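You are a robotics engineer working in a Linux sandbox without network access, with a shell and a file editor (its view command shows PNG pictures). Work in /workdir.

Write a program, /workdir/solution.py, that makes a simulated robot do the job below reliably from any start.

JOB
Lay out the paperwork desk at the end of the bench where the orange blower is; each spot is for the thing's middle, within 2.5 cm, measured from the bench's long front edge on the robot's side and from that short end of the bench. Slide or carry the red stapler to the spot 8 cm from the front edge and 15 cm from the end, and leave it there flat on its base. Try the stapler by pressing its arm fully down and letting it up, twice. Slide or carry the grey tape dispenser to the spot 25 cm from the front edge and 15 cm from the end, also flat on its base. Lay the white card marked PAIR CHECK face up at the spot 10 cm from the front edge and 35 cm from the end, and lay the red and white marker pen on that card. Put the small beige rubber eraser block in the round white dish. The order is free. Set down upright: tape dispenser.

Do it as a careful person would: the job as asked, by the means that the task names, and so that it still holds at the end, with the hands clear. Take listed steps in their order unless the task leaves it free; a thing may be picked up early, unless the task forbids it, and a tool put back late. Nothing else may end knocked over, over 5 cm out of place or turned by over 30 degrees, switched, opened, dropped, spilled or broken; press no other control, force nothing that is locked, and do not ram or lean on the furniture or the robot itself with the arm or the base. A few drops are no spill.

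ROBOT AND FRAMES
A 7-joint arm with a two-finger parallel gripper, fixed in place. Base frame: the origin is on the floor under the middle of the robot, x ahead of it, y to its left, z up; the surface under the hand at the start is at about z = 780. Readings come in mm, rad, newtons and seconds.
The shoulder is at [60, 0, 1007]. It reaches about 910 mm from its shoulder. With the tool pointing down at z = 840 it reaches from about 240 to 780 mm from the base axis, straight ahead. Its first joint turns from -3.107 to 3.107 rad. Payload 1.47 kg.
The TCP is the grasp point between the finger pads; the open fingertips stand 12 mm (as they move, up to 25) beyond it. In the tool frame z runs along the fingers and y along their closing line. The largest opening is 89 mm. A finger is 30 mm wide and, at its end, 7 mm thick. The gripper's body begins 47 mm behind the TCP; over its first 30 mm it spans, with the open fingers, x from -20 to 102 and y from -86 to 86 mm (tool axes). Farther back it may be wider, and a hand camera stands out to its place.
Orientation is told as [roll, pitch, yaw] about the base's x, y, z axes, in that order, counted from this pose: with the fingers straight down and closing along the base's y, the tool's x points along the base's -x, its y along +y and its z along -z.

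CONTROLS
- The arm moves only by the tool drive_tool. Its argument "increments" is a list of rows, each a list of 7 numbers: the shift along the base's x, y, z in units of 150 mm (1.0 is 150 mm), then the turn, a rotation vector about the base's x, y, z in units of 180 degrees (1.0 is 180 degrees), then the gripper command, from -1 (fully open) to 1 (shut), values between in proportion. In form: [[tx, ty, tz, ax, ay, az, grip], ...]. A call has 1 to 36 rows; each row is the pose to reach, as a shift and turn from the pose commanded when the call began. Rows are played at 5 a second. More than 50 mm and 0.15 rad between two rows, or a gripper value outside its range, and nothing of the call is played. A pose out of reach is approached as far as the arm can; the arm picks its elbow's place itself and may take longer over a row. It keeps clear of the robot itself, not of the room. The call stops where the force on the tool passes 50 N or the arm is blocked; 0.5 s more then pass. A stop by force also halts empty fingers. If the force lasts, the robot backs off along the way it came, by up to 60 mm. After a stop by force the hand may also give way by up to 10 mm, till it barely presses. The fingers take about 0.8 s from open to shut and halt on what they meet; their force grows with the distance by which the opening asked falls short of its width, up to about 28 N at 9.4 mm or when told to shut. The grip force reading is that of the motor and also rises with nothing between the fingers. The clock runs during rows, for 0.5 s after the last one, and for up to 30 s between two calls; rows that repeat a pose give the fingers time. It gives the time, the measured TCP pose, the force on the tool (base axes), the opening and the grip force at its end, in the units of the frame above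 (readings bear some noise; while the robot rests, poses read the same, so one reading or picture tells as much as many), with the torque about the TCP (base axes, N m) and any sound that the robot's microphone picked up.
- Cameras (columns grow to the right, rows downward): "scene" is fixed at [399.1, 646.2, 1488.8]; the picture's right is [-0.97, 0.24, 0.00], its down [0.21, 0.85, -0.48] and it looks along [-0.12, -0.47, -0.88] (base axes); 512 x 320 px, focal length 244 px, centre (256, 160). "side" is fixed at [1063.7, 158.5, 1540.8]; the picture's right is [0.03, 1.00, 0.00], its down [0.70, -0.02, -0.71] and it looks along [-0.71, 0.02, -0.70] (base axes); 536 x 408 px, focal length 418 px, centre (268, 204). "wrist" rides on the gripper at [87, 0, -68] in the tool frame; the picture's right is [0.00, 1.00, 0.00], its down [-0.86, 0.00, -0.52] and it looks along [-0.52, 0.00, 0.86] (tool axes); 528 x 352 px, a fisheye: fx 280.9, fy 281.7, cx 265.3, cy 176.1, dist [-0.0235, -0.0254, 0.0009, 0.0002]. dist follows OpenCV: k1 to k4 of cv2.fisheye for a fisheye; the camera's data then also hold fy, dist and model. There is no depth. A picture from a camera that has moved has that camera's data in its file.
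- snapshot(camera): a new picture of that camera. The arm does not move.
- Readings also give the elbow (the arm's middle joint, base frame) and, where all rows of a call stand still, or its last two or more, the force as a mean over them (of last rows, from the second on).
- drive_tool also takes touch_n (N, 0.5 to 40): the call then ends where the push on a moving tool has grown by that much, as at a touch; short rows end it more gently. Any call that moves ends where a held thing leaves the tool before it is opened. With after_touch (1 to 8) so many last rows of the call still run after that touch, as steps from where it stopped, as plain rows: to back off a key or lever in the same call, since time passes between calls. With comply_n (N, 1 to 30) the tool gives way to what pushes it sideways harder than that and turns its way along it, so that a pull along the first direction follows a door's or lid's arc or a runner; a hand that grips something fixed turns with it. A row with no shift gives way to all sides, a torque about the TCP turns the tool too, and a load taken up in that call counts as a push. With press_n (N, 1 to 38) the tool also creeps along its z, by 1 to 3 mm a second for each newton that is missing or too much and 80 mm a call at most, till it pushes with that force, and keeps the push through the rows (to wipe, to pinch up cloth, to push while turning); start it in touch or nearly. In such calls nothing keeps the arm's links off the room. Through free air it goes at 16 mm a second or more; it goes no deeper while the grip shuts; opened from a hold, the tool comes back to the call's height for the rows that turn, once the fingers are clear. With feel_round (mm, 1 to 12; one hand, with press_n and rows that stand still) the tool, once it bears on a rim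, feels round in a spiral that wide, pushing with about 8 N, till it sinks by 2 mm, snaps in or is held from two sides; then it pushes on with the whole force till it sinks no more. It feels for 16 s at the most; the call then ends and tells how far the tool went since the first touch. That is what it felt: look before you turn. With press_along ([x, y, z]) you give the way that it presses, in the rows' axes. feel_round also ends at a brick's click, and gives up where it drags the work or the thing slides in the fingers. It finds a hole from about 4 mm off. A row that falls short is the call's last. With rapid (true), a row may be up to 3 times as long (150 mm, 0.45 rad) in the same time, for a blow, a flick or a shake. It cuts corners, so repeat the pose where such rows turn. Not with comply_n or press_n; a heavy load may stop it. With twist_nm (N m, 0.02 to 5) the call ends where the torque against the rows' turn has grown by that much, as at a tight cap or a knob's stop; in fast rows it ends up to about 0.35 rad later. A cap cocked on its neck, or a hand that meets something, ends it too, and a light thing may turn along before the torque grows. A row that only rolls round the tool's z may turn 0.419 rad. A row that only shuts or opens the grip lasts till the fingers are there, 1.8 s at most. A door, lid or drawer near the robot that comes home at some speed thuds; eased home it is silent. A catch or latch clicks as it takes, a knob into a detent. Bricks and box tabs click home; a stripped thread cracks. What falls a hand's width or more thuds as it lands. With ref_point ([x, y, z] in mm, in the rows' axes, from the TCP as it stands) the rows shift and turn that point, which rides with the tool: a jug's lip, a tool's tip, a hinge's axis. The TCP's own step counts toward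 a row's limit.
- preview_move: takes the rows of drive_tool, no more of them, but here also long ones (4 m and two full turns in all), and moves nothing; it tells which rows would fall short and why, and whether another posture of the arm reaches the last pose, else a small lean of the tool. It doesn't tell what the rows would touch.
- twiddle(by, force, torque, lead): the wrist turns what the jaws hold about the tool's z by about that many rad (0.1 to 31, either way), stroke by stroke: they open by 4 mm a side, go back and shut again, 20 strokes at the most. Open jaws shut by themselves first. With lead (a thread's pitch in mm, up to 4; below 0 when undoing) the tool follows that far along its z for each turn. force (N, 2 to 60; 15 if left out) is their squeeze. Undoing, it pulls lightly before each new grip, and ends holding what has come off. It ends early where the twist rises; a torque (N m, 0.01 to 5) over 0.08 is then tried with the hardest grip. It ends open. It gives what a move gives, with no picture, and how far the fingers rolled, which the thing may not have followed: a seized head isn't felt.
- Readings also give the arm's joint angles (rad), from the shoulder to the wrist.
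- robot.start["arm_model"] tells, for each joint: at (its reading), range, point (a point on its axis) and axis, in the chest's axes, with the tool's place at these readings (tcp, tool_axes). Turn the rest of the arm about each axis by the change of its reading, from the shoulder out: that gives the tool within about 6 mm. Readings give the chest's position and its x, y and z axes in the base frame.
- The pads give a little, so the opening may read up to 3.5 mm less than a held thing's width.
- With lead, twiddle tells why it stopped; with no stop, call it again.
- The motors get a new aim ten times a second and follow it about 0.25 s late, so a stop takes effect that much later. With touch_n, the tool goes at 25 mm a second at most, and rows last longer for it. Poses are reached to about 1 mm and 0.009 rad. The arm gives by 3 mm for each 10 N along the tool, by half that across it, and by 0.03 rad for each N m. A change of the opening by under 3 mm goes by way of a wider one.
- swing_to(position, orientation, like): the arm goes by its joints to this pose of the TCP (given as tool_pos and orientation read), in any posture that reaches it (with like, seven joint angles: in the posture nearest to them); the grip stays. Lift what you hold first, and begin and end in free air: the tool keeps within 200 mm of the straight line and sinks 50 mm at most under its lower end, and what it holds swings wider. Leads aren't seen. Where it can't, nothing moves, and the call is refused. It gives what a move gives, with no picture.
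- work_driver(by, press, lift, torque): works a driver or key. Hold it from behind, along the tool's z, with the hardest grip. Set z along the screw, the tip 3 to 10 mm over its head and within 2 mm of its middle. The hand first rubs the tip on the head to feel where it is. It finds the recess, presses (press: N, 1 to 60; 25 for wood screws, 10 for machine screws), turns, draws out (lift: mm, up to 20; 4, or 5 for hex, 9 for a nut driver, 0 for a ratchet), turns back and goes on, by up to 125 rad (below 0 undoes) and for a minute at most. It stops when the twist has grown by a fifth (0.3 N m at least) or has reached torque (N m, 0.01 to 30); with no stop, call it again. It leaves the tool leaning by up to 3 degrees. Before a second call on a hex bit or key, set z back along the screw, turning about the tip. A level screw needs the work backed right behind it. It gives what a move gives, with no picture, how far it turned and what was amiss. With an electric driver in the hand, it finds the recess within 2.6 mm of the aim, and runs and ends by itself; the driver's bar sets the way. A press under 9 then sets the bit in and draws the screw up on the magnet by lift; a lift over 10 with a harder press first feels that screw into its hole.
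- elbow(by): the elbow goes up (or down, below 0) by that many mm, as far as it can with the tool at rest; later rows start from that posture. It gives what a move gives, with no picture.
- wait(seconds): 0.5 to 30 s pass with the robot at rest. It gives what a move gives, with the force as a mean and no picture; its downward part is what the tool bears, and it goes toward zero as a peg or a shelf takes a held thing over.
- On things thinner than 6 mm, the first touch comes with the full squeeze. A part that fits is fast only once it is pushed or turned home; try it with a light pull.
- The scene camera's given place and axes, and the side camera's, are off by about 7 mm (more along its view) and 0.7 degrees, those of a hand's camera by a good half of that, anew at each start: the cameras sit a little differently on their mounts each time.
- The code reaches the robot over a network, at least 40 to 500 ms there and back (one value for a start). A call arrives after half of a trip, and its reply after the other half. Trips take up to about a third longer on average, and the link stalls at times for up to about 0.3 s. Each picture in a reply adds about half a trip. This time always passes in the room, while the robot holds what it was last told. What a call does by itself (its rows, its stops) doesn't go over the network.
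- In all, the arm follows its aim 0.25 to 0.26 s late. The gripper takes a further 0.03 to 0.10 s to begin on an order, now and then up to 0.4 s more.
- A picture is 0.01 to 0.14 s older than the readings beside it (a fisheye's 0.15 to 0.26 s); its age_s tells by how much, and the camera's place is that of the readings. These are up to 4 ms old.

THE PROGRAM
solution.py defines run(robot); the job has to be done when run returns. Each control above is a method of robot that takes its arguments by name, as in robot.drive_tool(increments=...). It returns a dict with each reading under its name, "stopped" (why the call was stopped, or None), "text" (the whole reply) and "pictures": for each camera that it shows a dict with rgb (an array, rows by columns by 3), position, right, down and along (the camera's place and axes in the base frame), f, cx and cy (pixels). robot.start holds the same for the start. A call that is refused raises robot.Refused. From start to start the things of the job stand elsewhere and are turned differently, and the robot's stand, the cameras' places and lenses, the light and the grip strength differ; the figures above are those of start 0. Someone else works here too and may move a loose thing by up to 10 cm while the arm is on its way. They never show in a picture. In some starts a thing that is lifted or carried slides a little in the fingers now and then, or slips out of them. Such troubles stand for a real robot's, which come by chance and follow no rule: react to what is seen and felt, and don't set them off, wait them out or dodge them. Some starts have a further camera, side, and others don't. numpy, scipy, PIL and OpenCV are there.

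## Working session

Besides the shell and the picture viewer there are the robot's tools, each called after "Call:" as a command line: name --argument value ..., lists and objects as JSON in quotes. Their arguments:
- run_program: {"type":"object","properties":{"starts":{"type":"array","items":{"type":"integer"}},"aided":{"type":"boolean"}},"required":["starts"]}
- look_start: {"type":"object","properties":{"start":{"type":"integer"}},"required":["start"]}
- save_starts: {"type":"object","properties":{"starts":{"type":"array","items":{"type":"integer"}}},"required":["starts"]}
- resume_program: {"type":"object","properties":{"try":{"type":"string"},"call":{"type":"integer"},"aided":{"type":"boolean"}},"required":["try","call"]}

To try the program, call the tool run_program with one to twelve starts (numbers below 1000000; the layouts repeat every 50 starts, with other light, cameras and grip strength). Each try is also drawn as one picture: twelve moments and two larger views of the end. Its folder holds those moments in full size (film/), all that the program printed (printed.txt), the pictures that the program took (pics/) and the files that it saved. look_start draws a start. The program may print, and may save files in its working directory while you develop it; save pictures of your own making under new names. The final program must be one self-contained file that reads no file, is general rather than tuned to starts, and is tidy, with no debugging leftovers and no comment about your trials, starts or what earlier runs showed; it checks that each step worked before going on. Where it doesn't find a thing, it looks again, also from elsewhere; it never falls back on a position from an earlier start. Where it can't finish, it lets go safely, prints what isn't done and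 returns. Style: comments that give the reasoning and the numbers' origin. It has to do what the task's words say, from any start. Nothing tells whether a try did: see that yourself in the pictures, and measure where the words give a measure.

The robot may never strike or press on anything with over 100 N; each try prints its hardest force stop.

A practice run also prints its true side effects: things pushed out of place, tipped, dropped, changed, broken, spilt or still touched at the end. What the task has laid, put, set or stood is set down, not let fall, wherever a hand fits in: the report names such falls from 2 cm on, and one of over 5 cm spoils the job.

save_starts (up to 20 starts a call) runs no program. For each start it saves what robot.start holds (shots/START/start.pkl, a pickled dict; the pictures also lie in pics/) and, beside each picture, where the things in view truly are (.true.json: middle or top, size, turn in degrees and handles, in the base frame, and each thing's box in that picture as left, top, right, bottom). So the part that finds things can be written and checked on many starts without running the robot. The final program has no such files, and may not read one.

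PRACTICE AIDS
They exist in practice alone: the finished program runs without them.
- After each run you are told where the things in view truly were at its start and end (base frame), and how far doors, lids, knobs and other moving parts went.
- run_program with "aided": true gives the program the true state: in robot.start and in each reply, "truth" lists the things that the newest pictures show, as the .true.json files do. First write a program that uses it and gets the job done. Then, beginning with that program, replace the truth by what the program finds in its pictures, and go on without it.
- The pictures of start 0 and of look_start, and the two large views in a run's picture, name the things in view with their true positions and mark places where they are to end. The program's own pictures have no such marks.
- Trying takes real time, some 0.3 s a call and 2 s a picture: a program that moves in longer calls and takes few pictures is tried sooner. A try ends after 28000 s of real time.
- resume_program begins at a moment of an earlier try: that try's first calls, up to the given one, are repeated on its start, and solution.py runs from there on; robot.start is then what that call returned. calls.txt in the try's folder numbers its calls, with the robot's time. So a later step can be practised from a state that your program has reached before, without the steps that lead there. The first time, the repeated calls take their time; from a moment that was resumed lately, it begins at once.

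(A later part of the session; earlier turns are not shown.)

View /workdir/view/a.png

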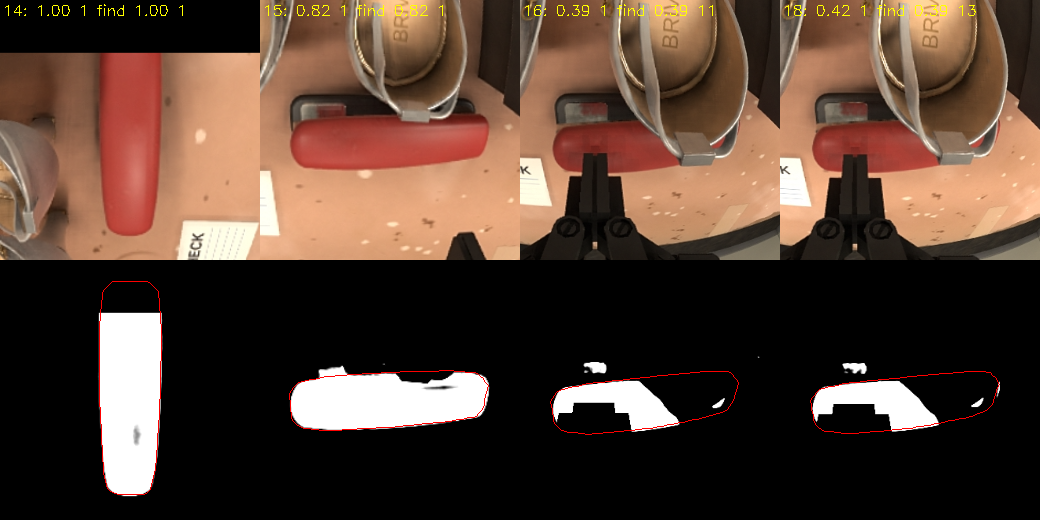

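View /workdir/view/b.png

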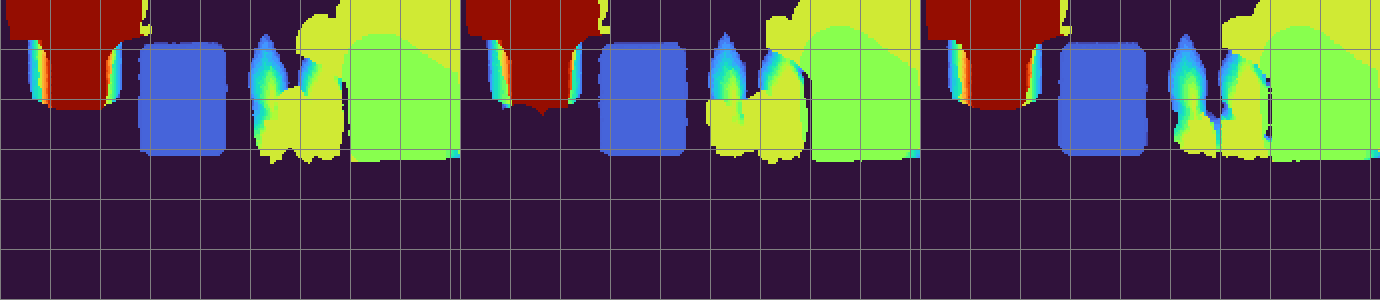

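```bash
cd /workdir/runs; grep -A16 "approach ('tape" 015_start124/dbg.txt | head -17 | cut -c1-150; grep -B3 -A12 "approach ('dish" 015_start154/dbg.txt | cut -c1-150 | head -18; grep -h -o "j3 [-0-9.]*" 015*/dbg.txt | sort -k2 -n | uniq -c | sed -n '1,3p;$p'
```

```text
   approach ('tape dispenser', 'x=0 tips=12 width=58 opening=72 cost=0 turn=-540 tilt=0 y=0 firm=1', 'clear', 6.2)
      #56 t151 drive r28 uv[722, 128] h33.3 rpy[0, 0, 135] w71.7 F[0.04, 0.11, -0.12] j3 -0.1 {'touch_n': 2.5}  
      #57 t153 drive r3 uv[722, 128] h33.5 rpy[0, 0, 135] w58.0 F[0.26, 1.1, 1.48] j3 -0.1   
      #58 t161 drive r36 uv[347, 120] h46.6 rpy[0, 0, 135] w58.0 F[2.33, -2.55, 2.31] j3 0.1   
      #59 t169 drive r33 uv[153, 249] h46.2 rpy[0, 0, 175] w58.0 F[-1.6, -7.5, 7.96] j3 0.3   
      #60 t170 drive r3 uv[151, 251] h45.9 rpy[0, 0, 175] w58.0 F[-0.5, -6.7, 7.61] j3 0.3   
      #61 t172 drive r3 uv[151, 251] h45.8 rpy[0, 0, 175] w58.0 F[1.18, -7.84, 10.2] j3 0.3   
      #62 t173 drive r14 uv[149, 250] h45.9 rpy[0, 0, 175] w58.0 F[-0.3, -2.2, -1.2] j3 0.3 {'touch_n': 8.1} TOUCH 
   free_place ('tape dispenser', [178, 243])
      #63 t176 drive r6 uv[176, 245] h46.2 rpy[0, 0, 175] w58.0 F[-2.18, 0.99, -0.66] j3 0.3   
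      #64 t177 drive r3 uv[178, 244] h46.0 rpy[-1, 0, 175] w58.0 F[-0.99, 3.34, 0.7] j3 0.3   
      #65 t179 drive r3 uv[178, 242] h45.8 rpy[0, 0, 175] w58.0 F[-0.8, 2.91, 1.42] j3 0.3   
      #66 t180 drive r14 uv[179, 241] h46.1 rpy[0, 0, 175] w58.0 F[1.2, 0.2, -2.0] j3 0.3 {'touch_n': 8.1} TOUCH 
      #67 t182 drive r3 uv[179, 241] h46.1 rpy[0, -1, 174] w65.5 F[-0.11, -0.24, -0.4] j3 0.3   
      #68 t185 drive r7 uv[180, 241] h159.6 rpy[0, -1, 174] w65.5 F[-0.18, -0.28, 0.24] j3 0.3   
      #69 t187 drive r3 uv[180, 241] h159.4 rpy[0, -1, 174] w88.8 F[0.01, -0.05, -0.17] j3 0.3   
    fit[16] tape dispenser [195, 253] yaw-5 s0.85 err [-0.4 -0.7] -0 z36
      #41 t121 drive r24 uv[156, 317] h84.3 rpy[0, 8, -180] w30.2 F[0.01, -0.59, -0.2] j3 0.5 {'touch_n': 2.5}  
      #42 t122 drive r3 uv[155, 318] h85.3 rpy[0, 8, 180] w30.2 F[0.0, -0.31, 0.19] j3 0.5 {'touch_n': 2.5}  
    fit[13] dish [159, 321] yaw0 s0.97 err [ 0.1 -1.4] 0 z23
   approach ('dish', 'x=0 tips=29 width=52 opening=30 cost=1 turn=-180 tilt=8 y=0 firm=1', 'clear', 1.5)
      #44 t126 drive r13 uv[155, 319] h53.2 rpy[0, 8, -180] w30.2 F[0.16, 0.18, -0.23] j3 0.5 {'touch_n': 2.5}  
      #45 t128 drive r3 uv[158, 320] h53.4 rpy[0, 8, -180] w30.2 F[-0.07, 0.17, 0.19] j3 0.5 {'touch_n': 2.5}  
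      #46 t130 drive r3 uv[158, 320] h53.4 rpy[0, 8, -180] w51.6 F[-0.1, 0.07, -0.1] j3 0.5   
      #47 t133 drive r13 uv[197, 332] h54.7 rpy[0, 8, 180] w51.6 F[0.27, 0.31, 0.11] j3 0.5 {'touch_n': 12}  
      #48 t135 drive r3 uv[196, 332] h54.3 rpy[0, 8, -180] w51.6 F[1.55, -0.22, 1.52] j3 0.5 {'touch_n': 12}  
      #49 t136 drive r3 uv[196, 331] h53.5 rpy[0, 8, -180] w30.3 F[0.28, -0.02, 0.62] j3 0.5   
      #50 t139 drive r10 uv[176, 313] h227.4 rpy[0, 8, -180] w30.3 F[-0.2, 0.16, 0.27] j3 0.6   
      #51 t141 drive r3 uv[176, 313] h227.1 rpy[0, 8, -180] w88.9 F[0.02, -0.12, 0.06] j3 0.6   
    fit[14] dish [197, 332] yaw0 s1.00 err [ 0.8 -0.4] 0 z23
      #53 t149 drive r26 uv[710, 140] h161.7 rpy[0, 0, 135] w88.9 F[0.02, -0.29, -0.03] j3 0.1   
    fit[15] tape dispenser [710, 140] yaw-45 s0.80 err [ 0.4 -0.8] 0 z36
      #55 t151 drive r3 uv[710, 140] h161.6 rpy[0, 0, 135] w72.0 F[0.02, -0.1, 0.24] j3 0.1   
      1 j3 -1.1
      1 j3 -1.0
      1 j3 -0.9
      4 j3 2.2
```

```bash
cd /workdir/dev; wc -l v1.py v2.py v3.py v4.py v5.py dbg.py build.py; cat v1.py
```

```text
  287 v1.py
  302 v2.py
   72 v3.py
  284 v4.py
  592 v5.py
   63 dbg.py
    5 build.py
 1605 total
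"""Lays out the paperwork desk: stapler, tape dispenser, card, pen and eraser.

Everything is found with the wrist camera. Lengths are in mm, angles in degrees
and places in the base frame unless a comment says otherwise.
"""
from dataclasses import dataclass, replace
from itertools import combinations, product

import cv2
import numpy as np
from scipy import ndimage, sparse
from scipy.optimize import least_squares
from scipy.sparse.csgraph import dijkstra
from scipy.spatial import cKDTree
from scipy.spatial.transform import Rotation

# ------------------------------------------------------------------ geometry

BENCH_Z = 780.0                       # as told; the survey measures it again
TOOL_DOWN = np.diag([-1.0, 1.0, -1.0])
CAMERA_IN_TOOL = np.array([87.0, 0.0, -68.0])
FULL_OPENING = 88.7


def unit(angle):
    return np.array([np.cos(np.radians(angle)), np.sin(np.radians(angle))])


def heading(vector):
    return float(np.degrees(np.arctan2(vector[1], vector[0])))


def wrap(angle, period=360):
    return (angle + period / 2) % period - period / 2


def distance(a, b):
    return np.linalg.norm(a - b, axis=-1)


def turn_z(angle):
    c, s = unit(angle)
    return np.array([[c, -s, 0.0], [s, c, 0.0], [0.0, 0.0, 1.0]])


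def tool_axes(yaw, tilt=0.0):
    """Tool turned by yaw and leant about its closing line; at a tilt of 30 the
    camera looks straight down."""
    return Rotation.from_euler("ZY", [yaw, tilt], degrees=True).as_matrix() @ TOOL_DOWN


def box(xs, ys, zs):
    return np.array(list(product(xs, ys, zs)), float)


def tip_length(opening):
    """How far the fingertips stand beyond the TCP: they ride on 55 mm links,
    from the told 12 mm when open to 25 mm half shut."""
    return np.sqrt(55.0 ** 2 - (opening / 2 - 9.0) ** 2) - 29.5


def finger_boxes(opening):
    """The finger on the tool's +y side from its tip to its knuckle, as (x, y, z) spans in
    the tool frame. Like the palm's, the sizes were felt out against the bench's edge."""
    y, tip = opening / 2, tip_length(opening)
    return [((-15, 15), (y, y + 7.5), (tip - 9, tip)),
            ((-15, 15), (y, y + 14.3), (tip - 42, tip - 9)),
            ((-15, 15), (y, y + 22), (tip - 49, tip - 42)),
            ((-15, 15), (y, y + 31), (tip - 57, tip - 49)),
            ((-16, 16), (20, 53 + 0.8 * y), (-85, tip - 57))]


# The palm, the camera's bracket, the camera, and the round flange as two boxes.
PALM_BOXES = [((-24, 30), (0, 45), (-80, -47)),
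              ((30, 88), (0, 20), (-110, -52)),
              ((88, 108), (0, 20), (-110, -68)),
              ((-56, 56), (0, 30), (-110, -80)),
              ((-42, 42), (0, 57), (-110, -80))]


# ------------------------------------------------------------------ pictures

# Colours as (log R/G, log G/B) less the same of the bench top, which takes out
# the lamp's strength and the camera's colour cast. Measured on the things.
COLOURS = {"bench": (0.0, 0.0), "grey": (-0.25, -0.17), "beige": (-0.16, 0.09),
           "tape": (-0.17, 0.22), "red": (0.50, -0.14), "orange": (0.40, 0.80)}


class Picture:
    """A wrist picture with its fisheye geometry and its colour classes."""

    def __init__(self, data, opening, mount, held=None):
        self.data = data
        self.mount = mount            # shared: the camera's shift and turn on its bracket
        self.told_axes = np.array([data["right"], data["down"], data["along"]], float)
        self.focal = np.array([data["f"], data["fy"]], float)
        self.centre = np.array([data["cx"], data["cy"]], float)
        self.remount()
        self.valid = self._unobstructed(opening, held)
        self._classify()

    def remount(self, mount=None):
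        mount = self.mount if mount is None else mount
        self.origin = self.data["position"] + mount[:3] @ self.told_axes
        self.axes = Rotation.from_rotvec(mount[3:]).as_matrix() @ self.told_axes

    def _lens(self, q):
        r = np.hypot(q[..., 0], q[..., 1]) + 1e-9
        angle = np.minimum(np.arctan2(r, q[..., 2]), 1.45)    # the lens model folds beyond
        k1, k2, k3, k4 = self.data["dist"]
        t = angle * angle
        bent = angle * (1 + t * (k1 + t * (k2 + t * (k3 + t * k4))))
        return q[..., :2] * (bent / r)[..., None] * self.focal + self.centre

    def pixels(self, points):
        return self._lens((points - self.origin) @ self.axes.T)

    def slant(self, xy, z):
        """Tangent of the angle off the vertical at which these places are seen."""
        return distance(xy, self.origin[:2]) / (self.origin[2] - z)

    def on_plane(self, pixels, z):
        """Where the rays of these pixels meet the level plane at z."""
        flat = (np.asarray(pixels, float).reshape(-1, 1, 2) - self.centre) / self.focal
        flat = cv2.fisheye.undistortPoints(flat, np.eye(3), np.array(self.data["dist"], float))
        rays = np.c_[flat[:, 0], np.ones(len(flat))] @ self.axes
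        along = (z - self.origin[2]) / np.minimum(rays[:, 2], -1e-3)
        return self.origin[:2] + rays[:, :2] * along[:, None]

    @staticmethod
    def sample(layer, pixels):
        """Reads a layer at a 2-D array of pixels; 0 outside the picture."""
        return cv2.remap(layer, pixels.astype(np.float32), None, cv2.INTER_LINEAR)

    def _unobstructed(self, opening, held):
        """1 where the room shows: inside the fisheye's circle, beside the fingers and
        beside the corners of what they hold."""
        rows, cols = self.data["rgb"].shape[:2]
        valid = np.zeros((rows, cols), np.uint8)
        cv2.circle(valid, tuple(int(c) for c in self.centre), 262, 1, -1)
        valid[-20:] = 0               # the gripper's body shows along the lower edge
        camera_in_tool = np.array([[0, 1, 0], [-0.856, 0, -0.517], [-0.517, 0, 0.856]])
        for spans, side in product(finger_boxes(opening), (1, -1)):
            corners = box(*[(low - 3, high + 3) for low, high in spans]) * [1, side, 1]
            outline = self._lens((corners - CAMERA_IN_TOOL) @ camera_in_tool.T - self.mount[:3])
            cv2.fillConvexPoly(valid, cv2.convexHull(outline.astype(np.int32)), 0)
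        if held is not None:
            cv2.fillConvexPoly(valid, cv2.convexHull(self.pixels(held).astype(np.int32)), 0)
        return valid.astype(np.float32)

    def _classify(self):
        # The 4 grey levels added keep the grain of dark pixels from looking like colour.
        logs = np.log(cv2.GaussianBlur(self.data["rgb"].astype(np.float32), (0, 0), 0.7) + 4)
        chroma = logs[..., :2] - logs[..., 1:]
        # The bench top is the commonest mildly warm colour in any picture of it.
        warm = ((np.abs(chroma - 0.24) < 0.18).all(-1) & (logs[..., 1] > np.log(60))
                & (self.valid > 0))
        bench = np.array([0.25, 0.21])
        for radius in (0.2, 0.08, 0.05, 0.04):
            near = warm & (np.linalg.norm(chroma - bench, axis=-1) < radius)
            if near.any():
                bench = np.median(chroma[near], axis=0)
        chroma = (chroma - bench).astype(np.float32)
        light = logs[..., 1] - (np.median(logs[..., 1][near]) if near.any() else 0.0)
        far = {name: np.linalg.norm(chroma - np.float32(colour), axis=-1)
               for name, colour in COLOURS.items()}

        def nearer(*names):
            """0 to 1, and 0.5 where another colour is as near as one of these."""
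            own = np.min([far[n] for n in names], axis=0)
            other = np.min([far[n] for n in far if n not in names], axis=0)
            return np.clip(0.5 + (other - own) / 0.16, 0, 1)

        def brighter(level):
            return np.clip(0.5 + (light - level) / 0.3, 0, 1)

        # The floor, the shoe box and the stapler's base are under half as bright as
        # the bench; white things in shade are still two thirds as bright.
        lit = brighter(-0.9)
        layers = {
            "bench": nearer("bench") * lit,
            "red": nearer("red"),
            "orange": nearer("orange"),
            "beige": nearer("beige", "tape") * lit,
            "tape": nearer("tape") * lit,
            "grey": nearer("grey", "beige", "tape"),
            "white": nearer("grey") * brighter(-0.55),
            "paper": nearer("grey") * brighter(0.0),
        }
        self.layers = {name: (layer * self.valid).astype(np.float32)
                       for name, layer in layers.items()}
        # Grey upright faces mirror the bench's colour, so "surely bare bench" asks for
        # a close match; gaps as small as the top's flecks are filled again.
        bare = (far["bench"] < 0.075) & (light > -0.55) & (self.valid > 0)
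        gaps, _ = ndimage.label(~bare)
        bare |= np.bincount(gaps.ravel())[gaps] < 60
        # Small islands are things of the bench's colour, such as the shoes' insoles.
        islands, _ = ndimage.label(ndimage.binary_opening(bare, iterations=2))
        self.layers["bare"] = np.float32((islands > 0) & (np.bincount(islands.ravel())[islands] > 2500))
        self.layers["grain"] = (logs[..., 1] - cv2.GaussianBlur(logs[..., 1], (0, 0), 4))


class Grid:
    """A level raster over all that the arm can reach; rows run along y."""

    def __init__(self, step, low=(-150.0, -450.0), high=(950.0, 850.0)):
        self.step, self.low = step, np.array(low, float)
        self.xy = np.stack(np.meshgrid(*[np.arange(a, b, step) for a, b in zip(low, high)]), -1)

    def pixels(self, picture, z):
        return picture.pixels(np.dstack([self.xy, np.full(self.xy.shape[:2], z)]))

    def places(self, cells):
        return self.low + np.asarray(cells, float) * self.step

    def cells(self, xy):
        """(rows, columns) of the cells nearest to these places."""
        cells = np.rint((xy - self.low) / self.step).astype(int)
        rows, cols = self.xy.shape[:2]
        return np.clip(cells[..., 1], 0, rows - 1), np.clip(cells[..., 0], 0, cols - 1)

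    def heights(self, points):
        """The highest of the points in each cell; -1000 where there is none."""
        heights = np.full(self.xy.shape[:2], -1000.0)
        inside = ((points[:, :2] > self.low) & (points[:, :2] < self.xy[-1, -1])).all(axis=1)
        np.maximum.at(heights, self.cells(points[inside, :2]), points[inside, 2])
        return heights


def match_flecks(pictures, z):
    """Pairs of pixels, in two pictures each, that show the same fleck of the bench top."""
    grid = Grid(1.5)
    half, reach = 10, 10              # cells: 3 cm patches, sought within the mount's error
    plans = []
    for picture in pictures:
        pixels = grid.pixels(picture, z)
        bench = picture.sample(picture.layers["bench"], pixels) > 0.3
        bench &= picture.slant(grid.xy, z) < 0.9
        clear = cv2.erode(bench.astype(np.uint8), np.ones((2 * half + 5,) * 2, np.uint8),
                          borderValue=0)
        plans.append((picture.sample(picture.layers["grain"], pixels), clear))
    matches = []
    for i, j in combinations(range(len(pictures)), 2):
        (one, clear_one), (two, clear_two) = plans[i], plans[j]
        flecks = cv2.goodFeaturesToTrack(one, 40, 0.05, 12, mask=clear_one & clear_two)
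        pairs = []
        for col, row in ([] if flecks is None else flecks[:, 0].astype(int)):
            wide = half + reach
            if min(col, row) < wide or row + wide >= one.shape[0] or col + wide >= one.shape[1]:
                continue
            fit = cv2.matchTemplate(two[row - wide:row + wide + 1, col - wide:col + wide + 1],
                                    one[row - half:row + half + 1, col - half:col + half + 1],
                                    cv2.TM_CCOEFF_NORMED)
            _, best, _, (x, y) = cv2.minMaxLoc(fit)
            if best > 0.75 and 0 < x < 2 * reach and 0 < y < 2 * reach:
                shift = [x + peak(fit[y, x - 1:x + 2]) - reach, y + peak(fit[y - 1:y + 2, x]) - reach]
                pairs.append([(col, row), (col + shift[0], row + shift[1])])
        if pairs:
            points = np.dstack([grid.places(pairs), np.full((len(pairs), 2), z)])
            matches.append((pictures[i], pictures[i].pixels(points[:, 0]),
                            pictures[j], pictures[j].pixels(points[:, 1])))
    return matches


def peak(three):
    """Offset of the top of the parabola through three samples."""
    return 0.5 * (three[0] - three[2]) / min(three[0] - 2 * three[1] + three[2], -1e-9)


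def calibrate(pictures, mount):
    """Finds how the camera really sits, and the bench's height, by making the flecks
    of the bench top coincide between differently turned views. Returns that height."""
    matches = match_flecks(pictures, BENCH_Z)
    told_error = np.array([4.0, 4.0, 4.0, 0.007, 0.007, 0.007, 3.0])

    def misfit(x):
        for picture in pictures:
            picture.remount(x[:6])
        apart = [(a.on_plane(in_a, BENCH_Z + x[6]) - b.on_plane(in_b, BENCH_Z + x[6])).ravel()
                 for a, in_a, b, in_b in matches]
        return np.concatenate(apart + [x / told_error])

    fit = least_squares(misfit, np.zeros(7), x_scale=told_error, loss="soft_l1", f_scale=0.7)
    mount[:] = fit.x[:6]
    for picture in pictures:
        picture.remount()
    return BENCH_Z + fit.x[6]
```

```bash
cd /workdir/dev; cat v2.py v3.py
```

```text
from v1 import *
# --------------------------------------------------------------------- bench


@dataclass
class Bench:
    corner: np.ndarray                # where the front edge meets the blower's end
    along: np.ndarray                 # along the front edge, away from that end
    inward: np.ndarray                # square to the front edge, away from the robot
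    z: float

    def spot(self, from_end, from_front):
        return self.corner + from_end * self.along + from_front * self.inward

    def margins(self, xy):
        """Distances from the end and from the front edge."""
        return (xy - self.corner) @ np.array([self.along, self.inward]).T


def mosaic(grid, pictures, layer, z):
    """Mean of a layer over the pictures, as seen from straight above and true for
    level z, and how much it was seen. Steep views count more than slanting ones."""
    total = np.zeros(grid.xy.shape[:2], np.float32)
    seen = np.zeros_like(total)
    for picture in pictures:
        pixels = grid.pixels(picture, z)
        weight = (1 + picture.slant(grid.xy, z).astype(np.float32) ** 2) ** -3
        total += weight * picture.sample(picture.layers[layer], pixels)
        seen += weight * picture.sample(picture.valid, pixels)
    return total / np.maximum(seen, 1e-6), seen > 0.02


def crossings(profiles, offsets):
    """For each profile, the offset nearest to 0 at which it falls through 0.5, or nan."""
    before, after = profiles[:, :-1] - 0.5, profiles[:, 1:] - 0.5
    falls = (before > 0) & (after <= 0)
    at = offsets[:-1] + np.diff(offsets) * before / np.where(falls, before - after, 1)
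    best = np.argmin(np.where(falls, np.abs(at), np.inf), axis=1)
    return np.where(falls.any(axis=1), at[np.arange(len(at)), best], np.nan)


def rough_bench(pictures, z):
    """The front edge is the longest straight border of the bench's colour that has the
    robot outside it; the end is the border square to it that is nearest to the blower."""
    grid = Grid(4.0)
    colour, seen = mosaic(grid, pictures, "bench", z)
    patches, count = ndimage.label((colour > 0.5) & seen)
    orange, _ = mosaic(grid, pictures, "orange", z + 50)      # top of the blower's foot
    blower = grid.xy[ndimage.binary_opening((orange > 0.5) & seen, iterations=3)]
    if not count or not len(blower):
        return None
    top = ndimage.binary_fill_holes(patches == 1 + np.argmax(np.bincount(patches.ravel())[1:]))
    border = grid.xy[top & ndimage.binary_dilation(~top & seen)]

    def outer_edge(inward):
        """How many border cells lie on the outermost line across this direction."""
        depth = border @ inward
        levels = np.percentile(depth, 0.5) + np.arange(0, 30, 2.0)
        counts = (np.abs(depth - levels[:, None]) < 4).sum(axis=1)
        return counts.max(), levels[np.argmax(counts)]

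    lines = [(*outer_edge(unit(angle)), angle) for angle in np.arange(-90, 90.1, 0.5)]
    support, front, angle = max(line for line in lines if line[1] > 0)
    inward = unit(angle)
    ends = [(*outer_edge(unit(angle + side)), angle + side) for side in (-90, 90)]
    end_support, end, end_angle = min(
        ends, key=lambda e: abs(np.median(blower @ unit(e[2])) - e[1]))
    if min(support, end_support) < 25:                        # under about 15 cm of edge
        return None
    return Bench(front * inward + end * unit(end_angle), unit(end_angle), inward, z)


def refine_bench(bench, pictures):
    """Fits both edges to the pictures taken from over the top, where its side is hidden."""
    offsets = np.arange(-14.0, 14.1, 1.0)
    found = [[], []]
    for picture, edge in product(pictures, (0, 1)):
        inward, along = (bench.along, bench.inward) if edge == 0 else (bench.inward, bench.along)
        if bench.margins(picture.origin[:2])[edge] < 20:
            continue
        line = bench.corner + np.arange(15, (400, 800)[edge], 8.0)[:, None] * along
        xy = line[:, None] - offsets[:, None] * inward
        pixels = picture.pixels(np.dstack([xy, np.full(xy.shape[:2], bench.z)]))
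        at = crossings(picture.sample(picture.layers["bench"], pixels), offsets)
        steep = picture.slant(line, bench.z) < 1
        good = np.isfinite(at) & steep & (picture.sample(picture.valid, pixels).min(axis=1) > 0.9)
        found[edge].extend(line[good] - at[good, None] * inward)
    if min(map(len, found)) < 10:
        return bench

    def moved(x):
        turn = turn_z(x[2])[:2, :2]
        return Bench(bench.corner + x[:2], turn @ bench.along, turn @ bench.inward, bench.z)

    def misfit(x):
        return np.concatenate([moved(x).margins(np.array(found[e]))[:, e] for e in (0, 1)])

    return moved(least_squares(misfit, np.zeros(3), loss="cauchy", f_scale=1.0).x)


# -------------------------------------------------------------------- things


def loft(*stations):
    """Corners of a bar along x, from stations of (x, half width, low z, high z). Points
    are added between them, since the fisheye bends long straight edges."""
    stations = np.array(stations, float)
    xs = np.union1d(stations[:, 0], np.arange(stations[0, 0], stations[-1, 0], 15.0))
    width, low, high = (np.interp(xs, stations[:, 0], stations[:, k]) for k in (1, 2, 3))
    return np.vstack([np.c_[xs, side * width, z] for side in (-1, 1) for z in (low, high)])


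def ring(radius, z, step=15):
    return np.array([[*(radius * unit(a)), z] for a in range(0, 360, step)])


def rod(start, end, radius):
    """A cylinder along x, with its axis 9 mm over the bench as the pen's is."""
    return np.vstack([ring(radius, x)[::2, [2, 0, 1]] + [0, 0, 9]
                      for x in np.linspace(start, end, 4)])


def tops(*blocks):
    """Points 4 mm apart on blocks of (from x, to x, half width, height)."""
    def spread(low, high):
        return np.linspace(low, high, int((high - low) / 4) + 2)
    return np.vstack([box(spread(a, b), spread(-half, half), [top]) for a, b, half, top in blocks])


@dataclass(eq=False)
class Kind:
    """What a thing looks like, measured on wrist pictures from all sides. Its x is its
    length, with the origin on the bench under its middle."""
    name: str
    size: tuple                       # length, width, height
    parts: list                       # (colour layer, corners of a convex piece)
    period: int                       # the turn after which it looks the same; 0 if round
    sure: float                       # a fit's least score; look-alikes stay under it
    body: np.ndarray                  # points all over its top, for keeping clear of it
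    hollow: float = 0.0               # share of its width, in the middle, of any colour


TAPE_ROLL = np.vstack([ring(28.5, y)[:, [0, 2, 1]] + [28, 0, 43] for y in (-8, 8)])
STAPLER = Kind(
    "stapler", (150, 38, 57),
    [("red", loft((-67, 9, 53, 55), (-62, 14.5, 50, 56), (-45, 17, 47, 56), (0, 17.5, 39, 50.5),
                  (44, 17, 30.5, 43), (67, 15, 27, 39), (72.5, 10, 31, 37)))],
    360, 0.6, tops((-75, 0, 19, 57), (0, 75, 19, 50)))
DISPENSER = Kind(
    "tape dispenser", (150, 58, 72),
    [("tape", TAPE_ROLL[TAPE_ROLL[:, 2] > 29]),
     ("tape", loft((-63, 8, 59, 59), (0, 8, 66, 66))),
     ("grey", loft((-73, 28, 19, 56), (-58, 27, 19, 56), (30, 27, 19, 52), (72, 28, 9, 28)))],
    360, 0.35, tops((-75, -55, 29, 54), (-55, 75, 29, 46), (-60, -15, 10, 64), (-15, 58, 10, 72)))
CARD = Kind("card", (127, 76, 2), [("paper", loft((-63.5, 38, 2, 2), (63.5, 38, 2, 2)))],
            180, 0.7, tops((-63.5, 63.5, 38, 2)))
PEN = Kind("marker pen", (135, 20, 18),
           [("red", rod(23, 67, 9)), ("white", rod(-58, 21, 8)), ("red", rod(-67, -60, 8))],
           360, 0.52, tops((-67.5, 67.5, 9, 18)))
ERASER = Kind("eraser", (56, 40, 16), [("beige", loft((-28, 20, 4, 16), (28, 20, 4, 16)))],
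              180, 0.56, tops((-28, 28, 20, 16)))
DISH = Kind("dish", (90, 90, 46), [("white", np.vstack([ring(45, 45), ring(43, 30)]))],
            0, 0.64, np.vstack([ring(radius, 46, 5) for radius in range(5, 46, 5)]), hollow=0.85)
KINDS = (ERASER, DISH, STAPLER, DISPENSER, CARD, PEN)


@dataclass
class Thing:
    kind: Kind
    xy: np.ndarray
    yaw: float
    z: float                          # of what it lies on
    score: float = 0.0                # share of its outline that the pictures bear out

    def world(self, points):
        return points @ turn_z(self.yaw).T + [*self.xy, self.z]

    def body(self):
        return self.world(self.kind.body)

    def gap(self, xy):
        """Distance of places from its outline in plan; below 0 inside."""
        if not self.kind.period:
            return distance(xy, self.xy) - self.kind.size[0] / 2
        beyond = np.abs((xy - self.xy) @ turn_z(self.yaw)[:2, :2]) - np.array(self.kind.size[:2]) / 2
        return np.linalg.norm(np.maximum(beyond, 0), axis=-1) + np.minimum(beyond.max(axis=-1), 0)

    def gap_to(self, other):
        return self.gap(other.body()[:, :2]).min()

    def differs(self, other, by):
        """Whether its middle or its ends lie more than that far from where the other's do."""
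        turn = wrap(self.yaw - other.yaw, self.kind.period) if self.kind.period else 0
        return max(distance(self.xy, other.xy), abs(np.radians(turn)) * self.kind.size[0] / 2) > by


def outline(thing, corners, picture):
    """Points all round a piece's outline in a picture, in the thing's own frame, with the
    outward normals in pixels."""
    hull = cv2.convexHull(picture.pixels(thing.world(corners)).astype(np.float32),
                          returnPoints=False)[:, 0]
    loop = corners[np.append(hull, hull[0])]
    pixels = picture.pixels(thing.world(loop))
    sides = np.diff(pixels, axis=0)
    run = np.append(0, np.cumsum(np.linalg.norm(sides, axis=1)))
    at = np.linspace(0, run[-1], int(np.clip(run[-1] / 3, 6, 120)), endpoint=False) + 0.01
    side = sides[np.clip(np.searchsorted(run, at) - 1, 0, len(sides) - 1)]
    normals = side[:, ::-1] * [1, -1] / (np.linalg.norm(side, axis=1, keepdims=True) + 1e-9)
    return np.stack([np.interp(at, run, loop[:, k]) for k in range(3)], axis=1), normals


def fit_outline(thing, pictures):
    """Shifts and turns a guess till its outline lies on the colours' edges. The score is
    the share of the outline that does, less where a colour is missing inside it. Stretches
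    that can't show, like the white pen's on the white card, count for little."""
    kind = thing.kind
    depths = kind.hollow + (1 - kind.hollow) * np.array([0.4, 0.75])[:, None, None]
    top = thing.world(np.array([0, 0, kind.size[2]]))
    for reach in (9, 6, 4, 3):
        offsets = np.arange(-reach, reach + 0.1, 1.0)
        nudged = [replace(thing, xy=thing.xy + d[:2], yaw=thing.yaw + d[2]) for d in np.eye(3)]
        rows, profiles, shown = [], [], []
        filled = {layer: [0.0] for layer, _ in kind.parts}
        for picture in pictures:
            # Close up, several pixels count as one, as the shapes are only true to 2 mm.
            pixel = max(1.0, 220 / distance(picture.origin, top))
            share = []
            for layer, corners in kind.parts:
                points, normals = outline(thing, corners, picture)
                pixels = picture.pixels(thing.world(points))
                lines = pixels[:, None] + pixel * offsets[:, None] * normals[:, None]
                valid = picture.sample(picture.valid, lines).min(axis=1) > 0.9
                profiles.append(picture.sample(picture.layers[layer], lines)[valid])
                shifts = np.stack([picture.pixels(t.world(points)) - pixels for t in nudged], 1)
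                rows.append((shifts * normals[:, None]).sum(axis=2)[valid] / pixel)
                inner = pixels.mean(axis=0) + depths * (pixels - pixels.mean(axis=0))
                filled[layer].extend(picture.sample(picture.layers[layer], inner)[:, valid].ravel())
                share.extend(valid)
            shown.append(np.mean(share))
        rows, profiles = np.vstack(rows), np.vstack(profiles)
        gaps = crossings(profiles, offsets)
        found = np.isfinite(gaps)
        if found.sum() < 10 or max(shown) < 0.4:
            return replace(thing, score=0.0)
        rows, step = rows[found], np.zeros(3)
        for _ in range(5):            # reweighted, so that a neighbour's edge doesn't pull
            weighted = rows / (1 + ((gaps[found] - rows @ step) / (reach / 4)) ** 2)[:, None]
            step = np.linalg.solve(weighted.T @ rows + 0.05 * np.eye(3), weighted.T @ gaps[found])
        thing = replace(thing, xy=thing.xy + step[:2], yaw=thing.yaw + step[2] * bool(kind.period))
    hits = np.sum(np.abs(gaps[found] - rows @ step) < 2.0)
    blended = np.sum(profiles.min(axis=1) > 0.5) if kind is PEN else 0
    fill = min(0.6, *map(np.mean, filled.values())) / 0.6
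    return replace(thing, score=fill * hits / (len(gaps) - 0.75 * blended))


def guesses(kind, pictures, z, grid, count=4):
    """The places and turns at which a thing's plan view matches the colours best."""
    span = int(max(kind.size) / 2 / grid.step) + 6

    def stencil(plan):
        hull = cv2.convexHull(np.rint(plan + span).astype(np.int32))
        return cv2.fillConvexPoly(np.zeros((2 * span + 1,) * 2, np.float32), hull, 1.0)

    views = []
    for layer, corners in kind.parts:
        colour, seen = mosaic(grid, pictures, layer, z + np.percentile(corners[:, 2], 70))
        views.append((colour - 0.5) * seen)
    best = np.full(grid.xy.shape[:2], -9.0, np.float32)
    best_yaw = np.zeros_like(best)
    for yaw in range(0, kind.period or 1, 6 if kind is PEN else 10):
        match, area = 0.0, 0.0
        for view, (_, corners) in zip(views, kind.parts):
            plan = (corners @ turn_z(yaw).T)[:, :2] / grid.step
            inside = stencil(plan)
            around = cv2.dilate(inside, np.ones((7, 7))) - inside
            if kind.hollow:
                inside -= stencil(plan * kind.hollow)
            kernel = inside - around * inside.sum() / around.sum()
            weight = np.sqrt(inside.sum())
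            match = match + cv2.filter2D(view, -1, kernel / weight, borderType=cv2.BORDER_CONSTANT)
            area += weight
        better = match / area > best
        best[better], best_yaw[better] = (match / area)[better], yaw
    peaks = np.argwhere((best == ndimage.maximum_filter(best, size=11)) & (best > 0.25))
    peaks = sorted(map(tuple, peaks), key=lambda cell: -best[cell])[:count]
    flips = (0, 180) if kind.period == 360 else (0,)
    return [Thing(kind, grid.xy[cell], float(best_yaw[cell]) + flip, z) for cell in peaks for flip in flips]


def find(kind, pictures, bench, grid, known=None):
    """The best fit of a thing on the bench, or None if none is convincing. Views more than
    50 degrees off the vertical don't count. Where it was last seen, a little less will do."""
    best, best_merit = None, kind.sure
    for guess in [known] * bool(known) + guesses(kind, pictures, bench.z, grid):
        steep = [picture for picture in pictures if picture.slant(guess.xy, bench.z) < 0.9]
        steep = steep or [picture for picture in pictures if picture.slant(guess.xy, bench.z) < 1.2]
        if steep and bench.margins(guess.xy).min() > 0:
            fit = fit_outline(guess, steep)
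            merit = fit.score + 0.12 * bool(known and not fit.differs(known, 8))
            if merit >= best_merit:
                best, best_merit = fit, merit
    return best
from v2 import *
# ----------------------------------------------------------------- obstacles


class Clutter:
    """Height map of all that stands on the bench and is no part of the job. Space starts
    out full, and each ray that ends on bare bench empties what it passes through."""
    LEVELS = np.arange(6.0, 200.0, 8.0)
    # No such ray passes low over the middle of a thing, so its height is capped by its
    # looks. These are the things' heights with 4 mm added; the shoes stand for the rest.
    BLOWER, SHOES, SHOE_BOX, SCALE = 190.0, 112.0, 92.0, 23.0

    def __init__(self, bench, pictures):
        self.bench = bench
        corners = np.array([bench.spot(u, v) for u in (0, 950) for v in (0, 600)])
        self.grid = Grid(4.0, corners.min(axis=0), corners.max(axis=0))
        margins = bench.margins(self.grid.xy)
        self.ground = (margins.min(axis=-1) > 12) & (margins < (950, 600)).all(axis=-1)
        self.full = np.repeat(self.ground[None], len(self.LEVELS), axis=0)
        for picture in pictures:
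            self.carve(picture)
        # Worn patches and scraps of tape are never "bare", but still near the bench's colour.
        colour, seen = mosaic(self.grid, pictures, "bench", bench.z)
        self.covered = (colour < 0.3) & seen
        self.caps = self._caps(pictures)

    def _caps(self, pictures):
        def coloured(layer, level):
            colour, seen = mosaic(self.grid, pictures, layer, self.bench.z + level)
            return (colour > 0.5) & seen & self.ground

        def away_from(mask):
            return ndimage.distance_transform_edt(~mask) * self.grid.step

        blower = ndimage.binary_opening(coloured("orange", 50), iterations=3)
        caps = np.where(away_from(blower) < 60, self.BLOWER, self.SHOES)
        # Only the scale and the box are grey over more than 110 mm both ways, and only over
        # the scale can the space have been emptied to under 80 mm.
        grey = ndimage.binary_fill_holes(coloured("grey", self.SCALE))
        cores, count = ndimage.label(away_from(~grey) > 55)
        heights = self.full.cumprod(axis=0).sum(axis=0) * 8
        for core in range(1, count + 1):
            away = away_from(cores == core)
            low = np.median(heights[away < 55]) < 80
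            caps[away < 82] = self.SCALE if low else self.SHOE_BOX
        return caps

    def carve(self, picture):
        for level, full in zip(self.LEVELS, self.full):
            xy = self.grid.xy[full]
            pixels = picture.pixels(np.c_[xy, np.full(len(xy), self.bench.z + level)])
            bare = ndimage.map_coordinates(picture.layers["bare"], pixels.T[::-1], order=0)
            full[full] = bare < 0.5

    def exempt(self, thing):
        """Where a thing of the job lies, nothing else stands."""
        self.ground &= thing.gap(self.grid.xy) > 8

    def points(self):
        """The tops of what is left. It counts only if it rises from a covered part of the
        bench and overhangs that by 45 degrees and 36 mm at most, as the shoes' heels do; the
        rest is space that no picture happened to show against bare bench."""
        feet = self.full[0] & self.ground
        solid = ndimage.binary_propagation(
            ndimage.binary_opening(feet & self.covered, iterations=2), mask=feet)
        near = ndimage.distance_transform_edt(~solid) * self.grid.step <= 36
        heights = np.zeros(solid.shape)
        for level, full in zip(self.LEVELS, self.full):
            solid = full & near & self.ground & ndimage.binary_dilation(solid, iterations=2)
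            heights[solid] = level + 8
        heights = np.minimum(heights, self.caps)
        return np.c_[self.grid.xy[heights > 0], self.bench.z + heights[heights > 0]]
```

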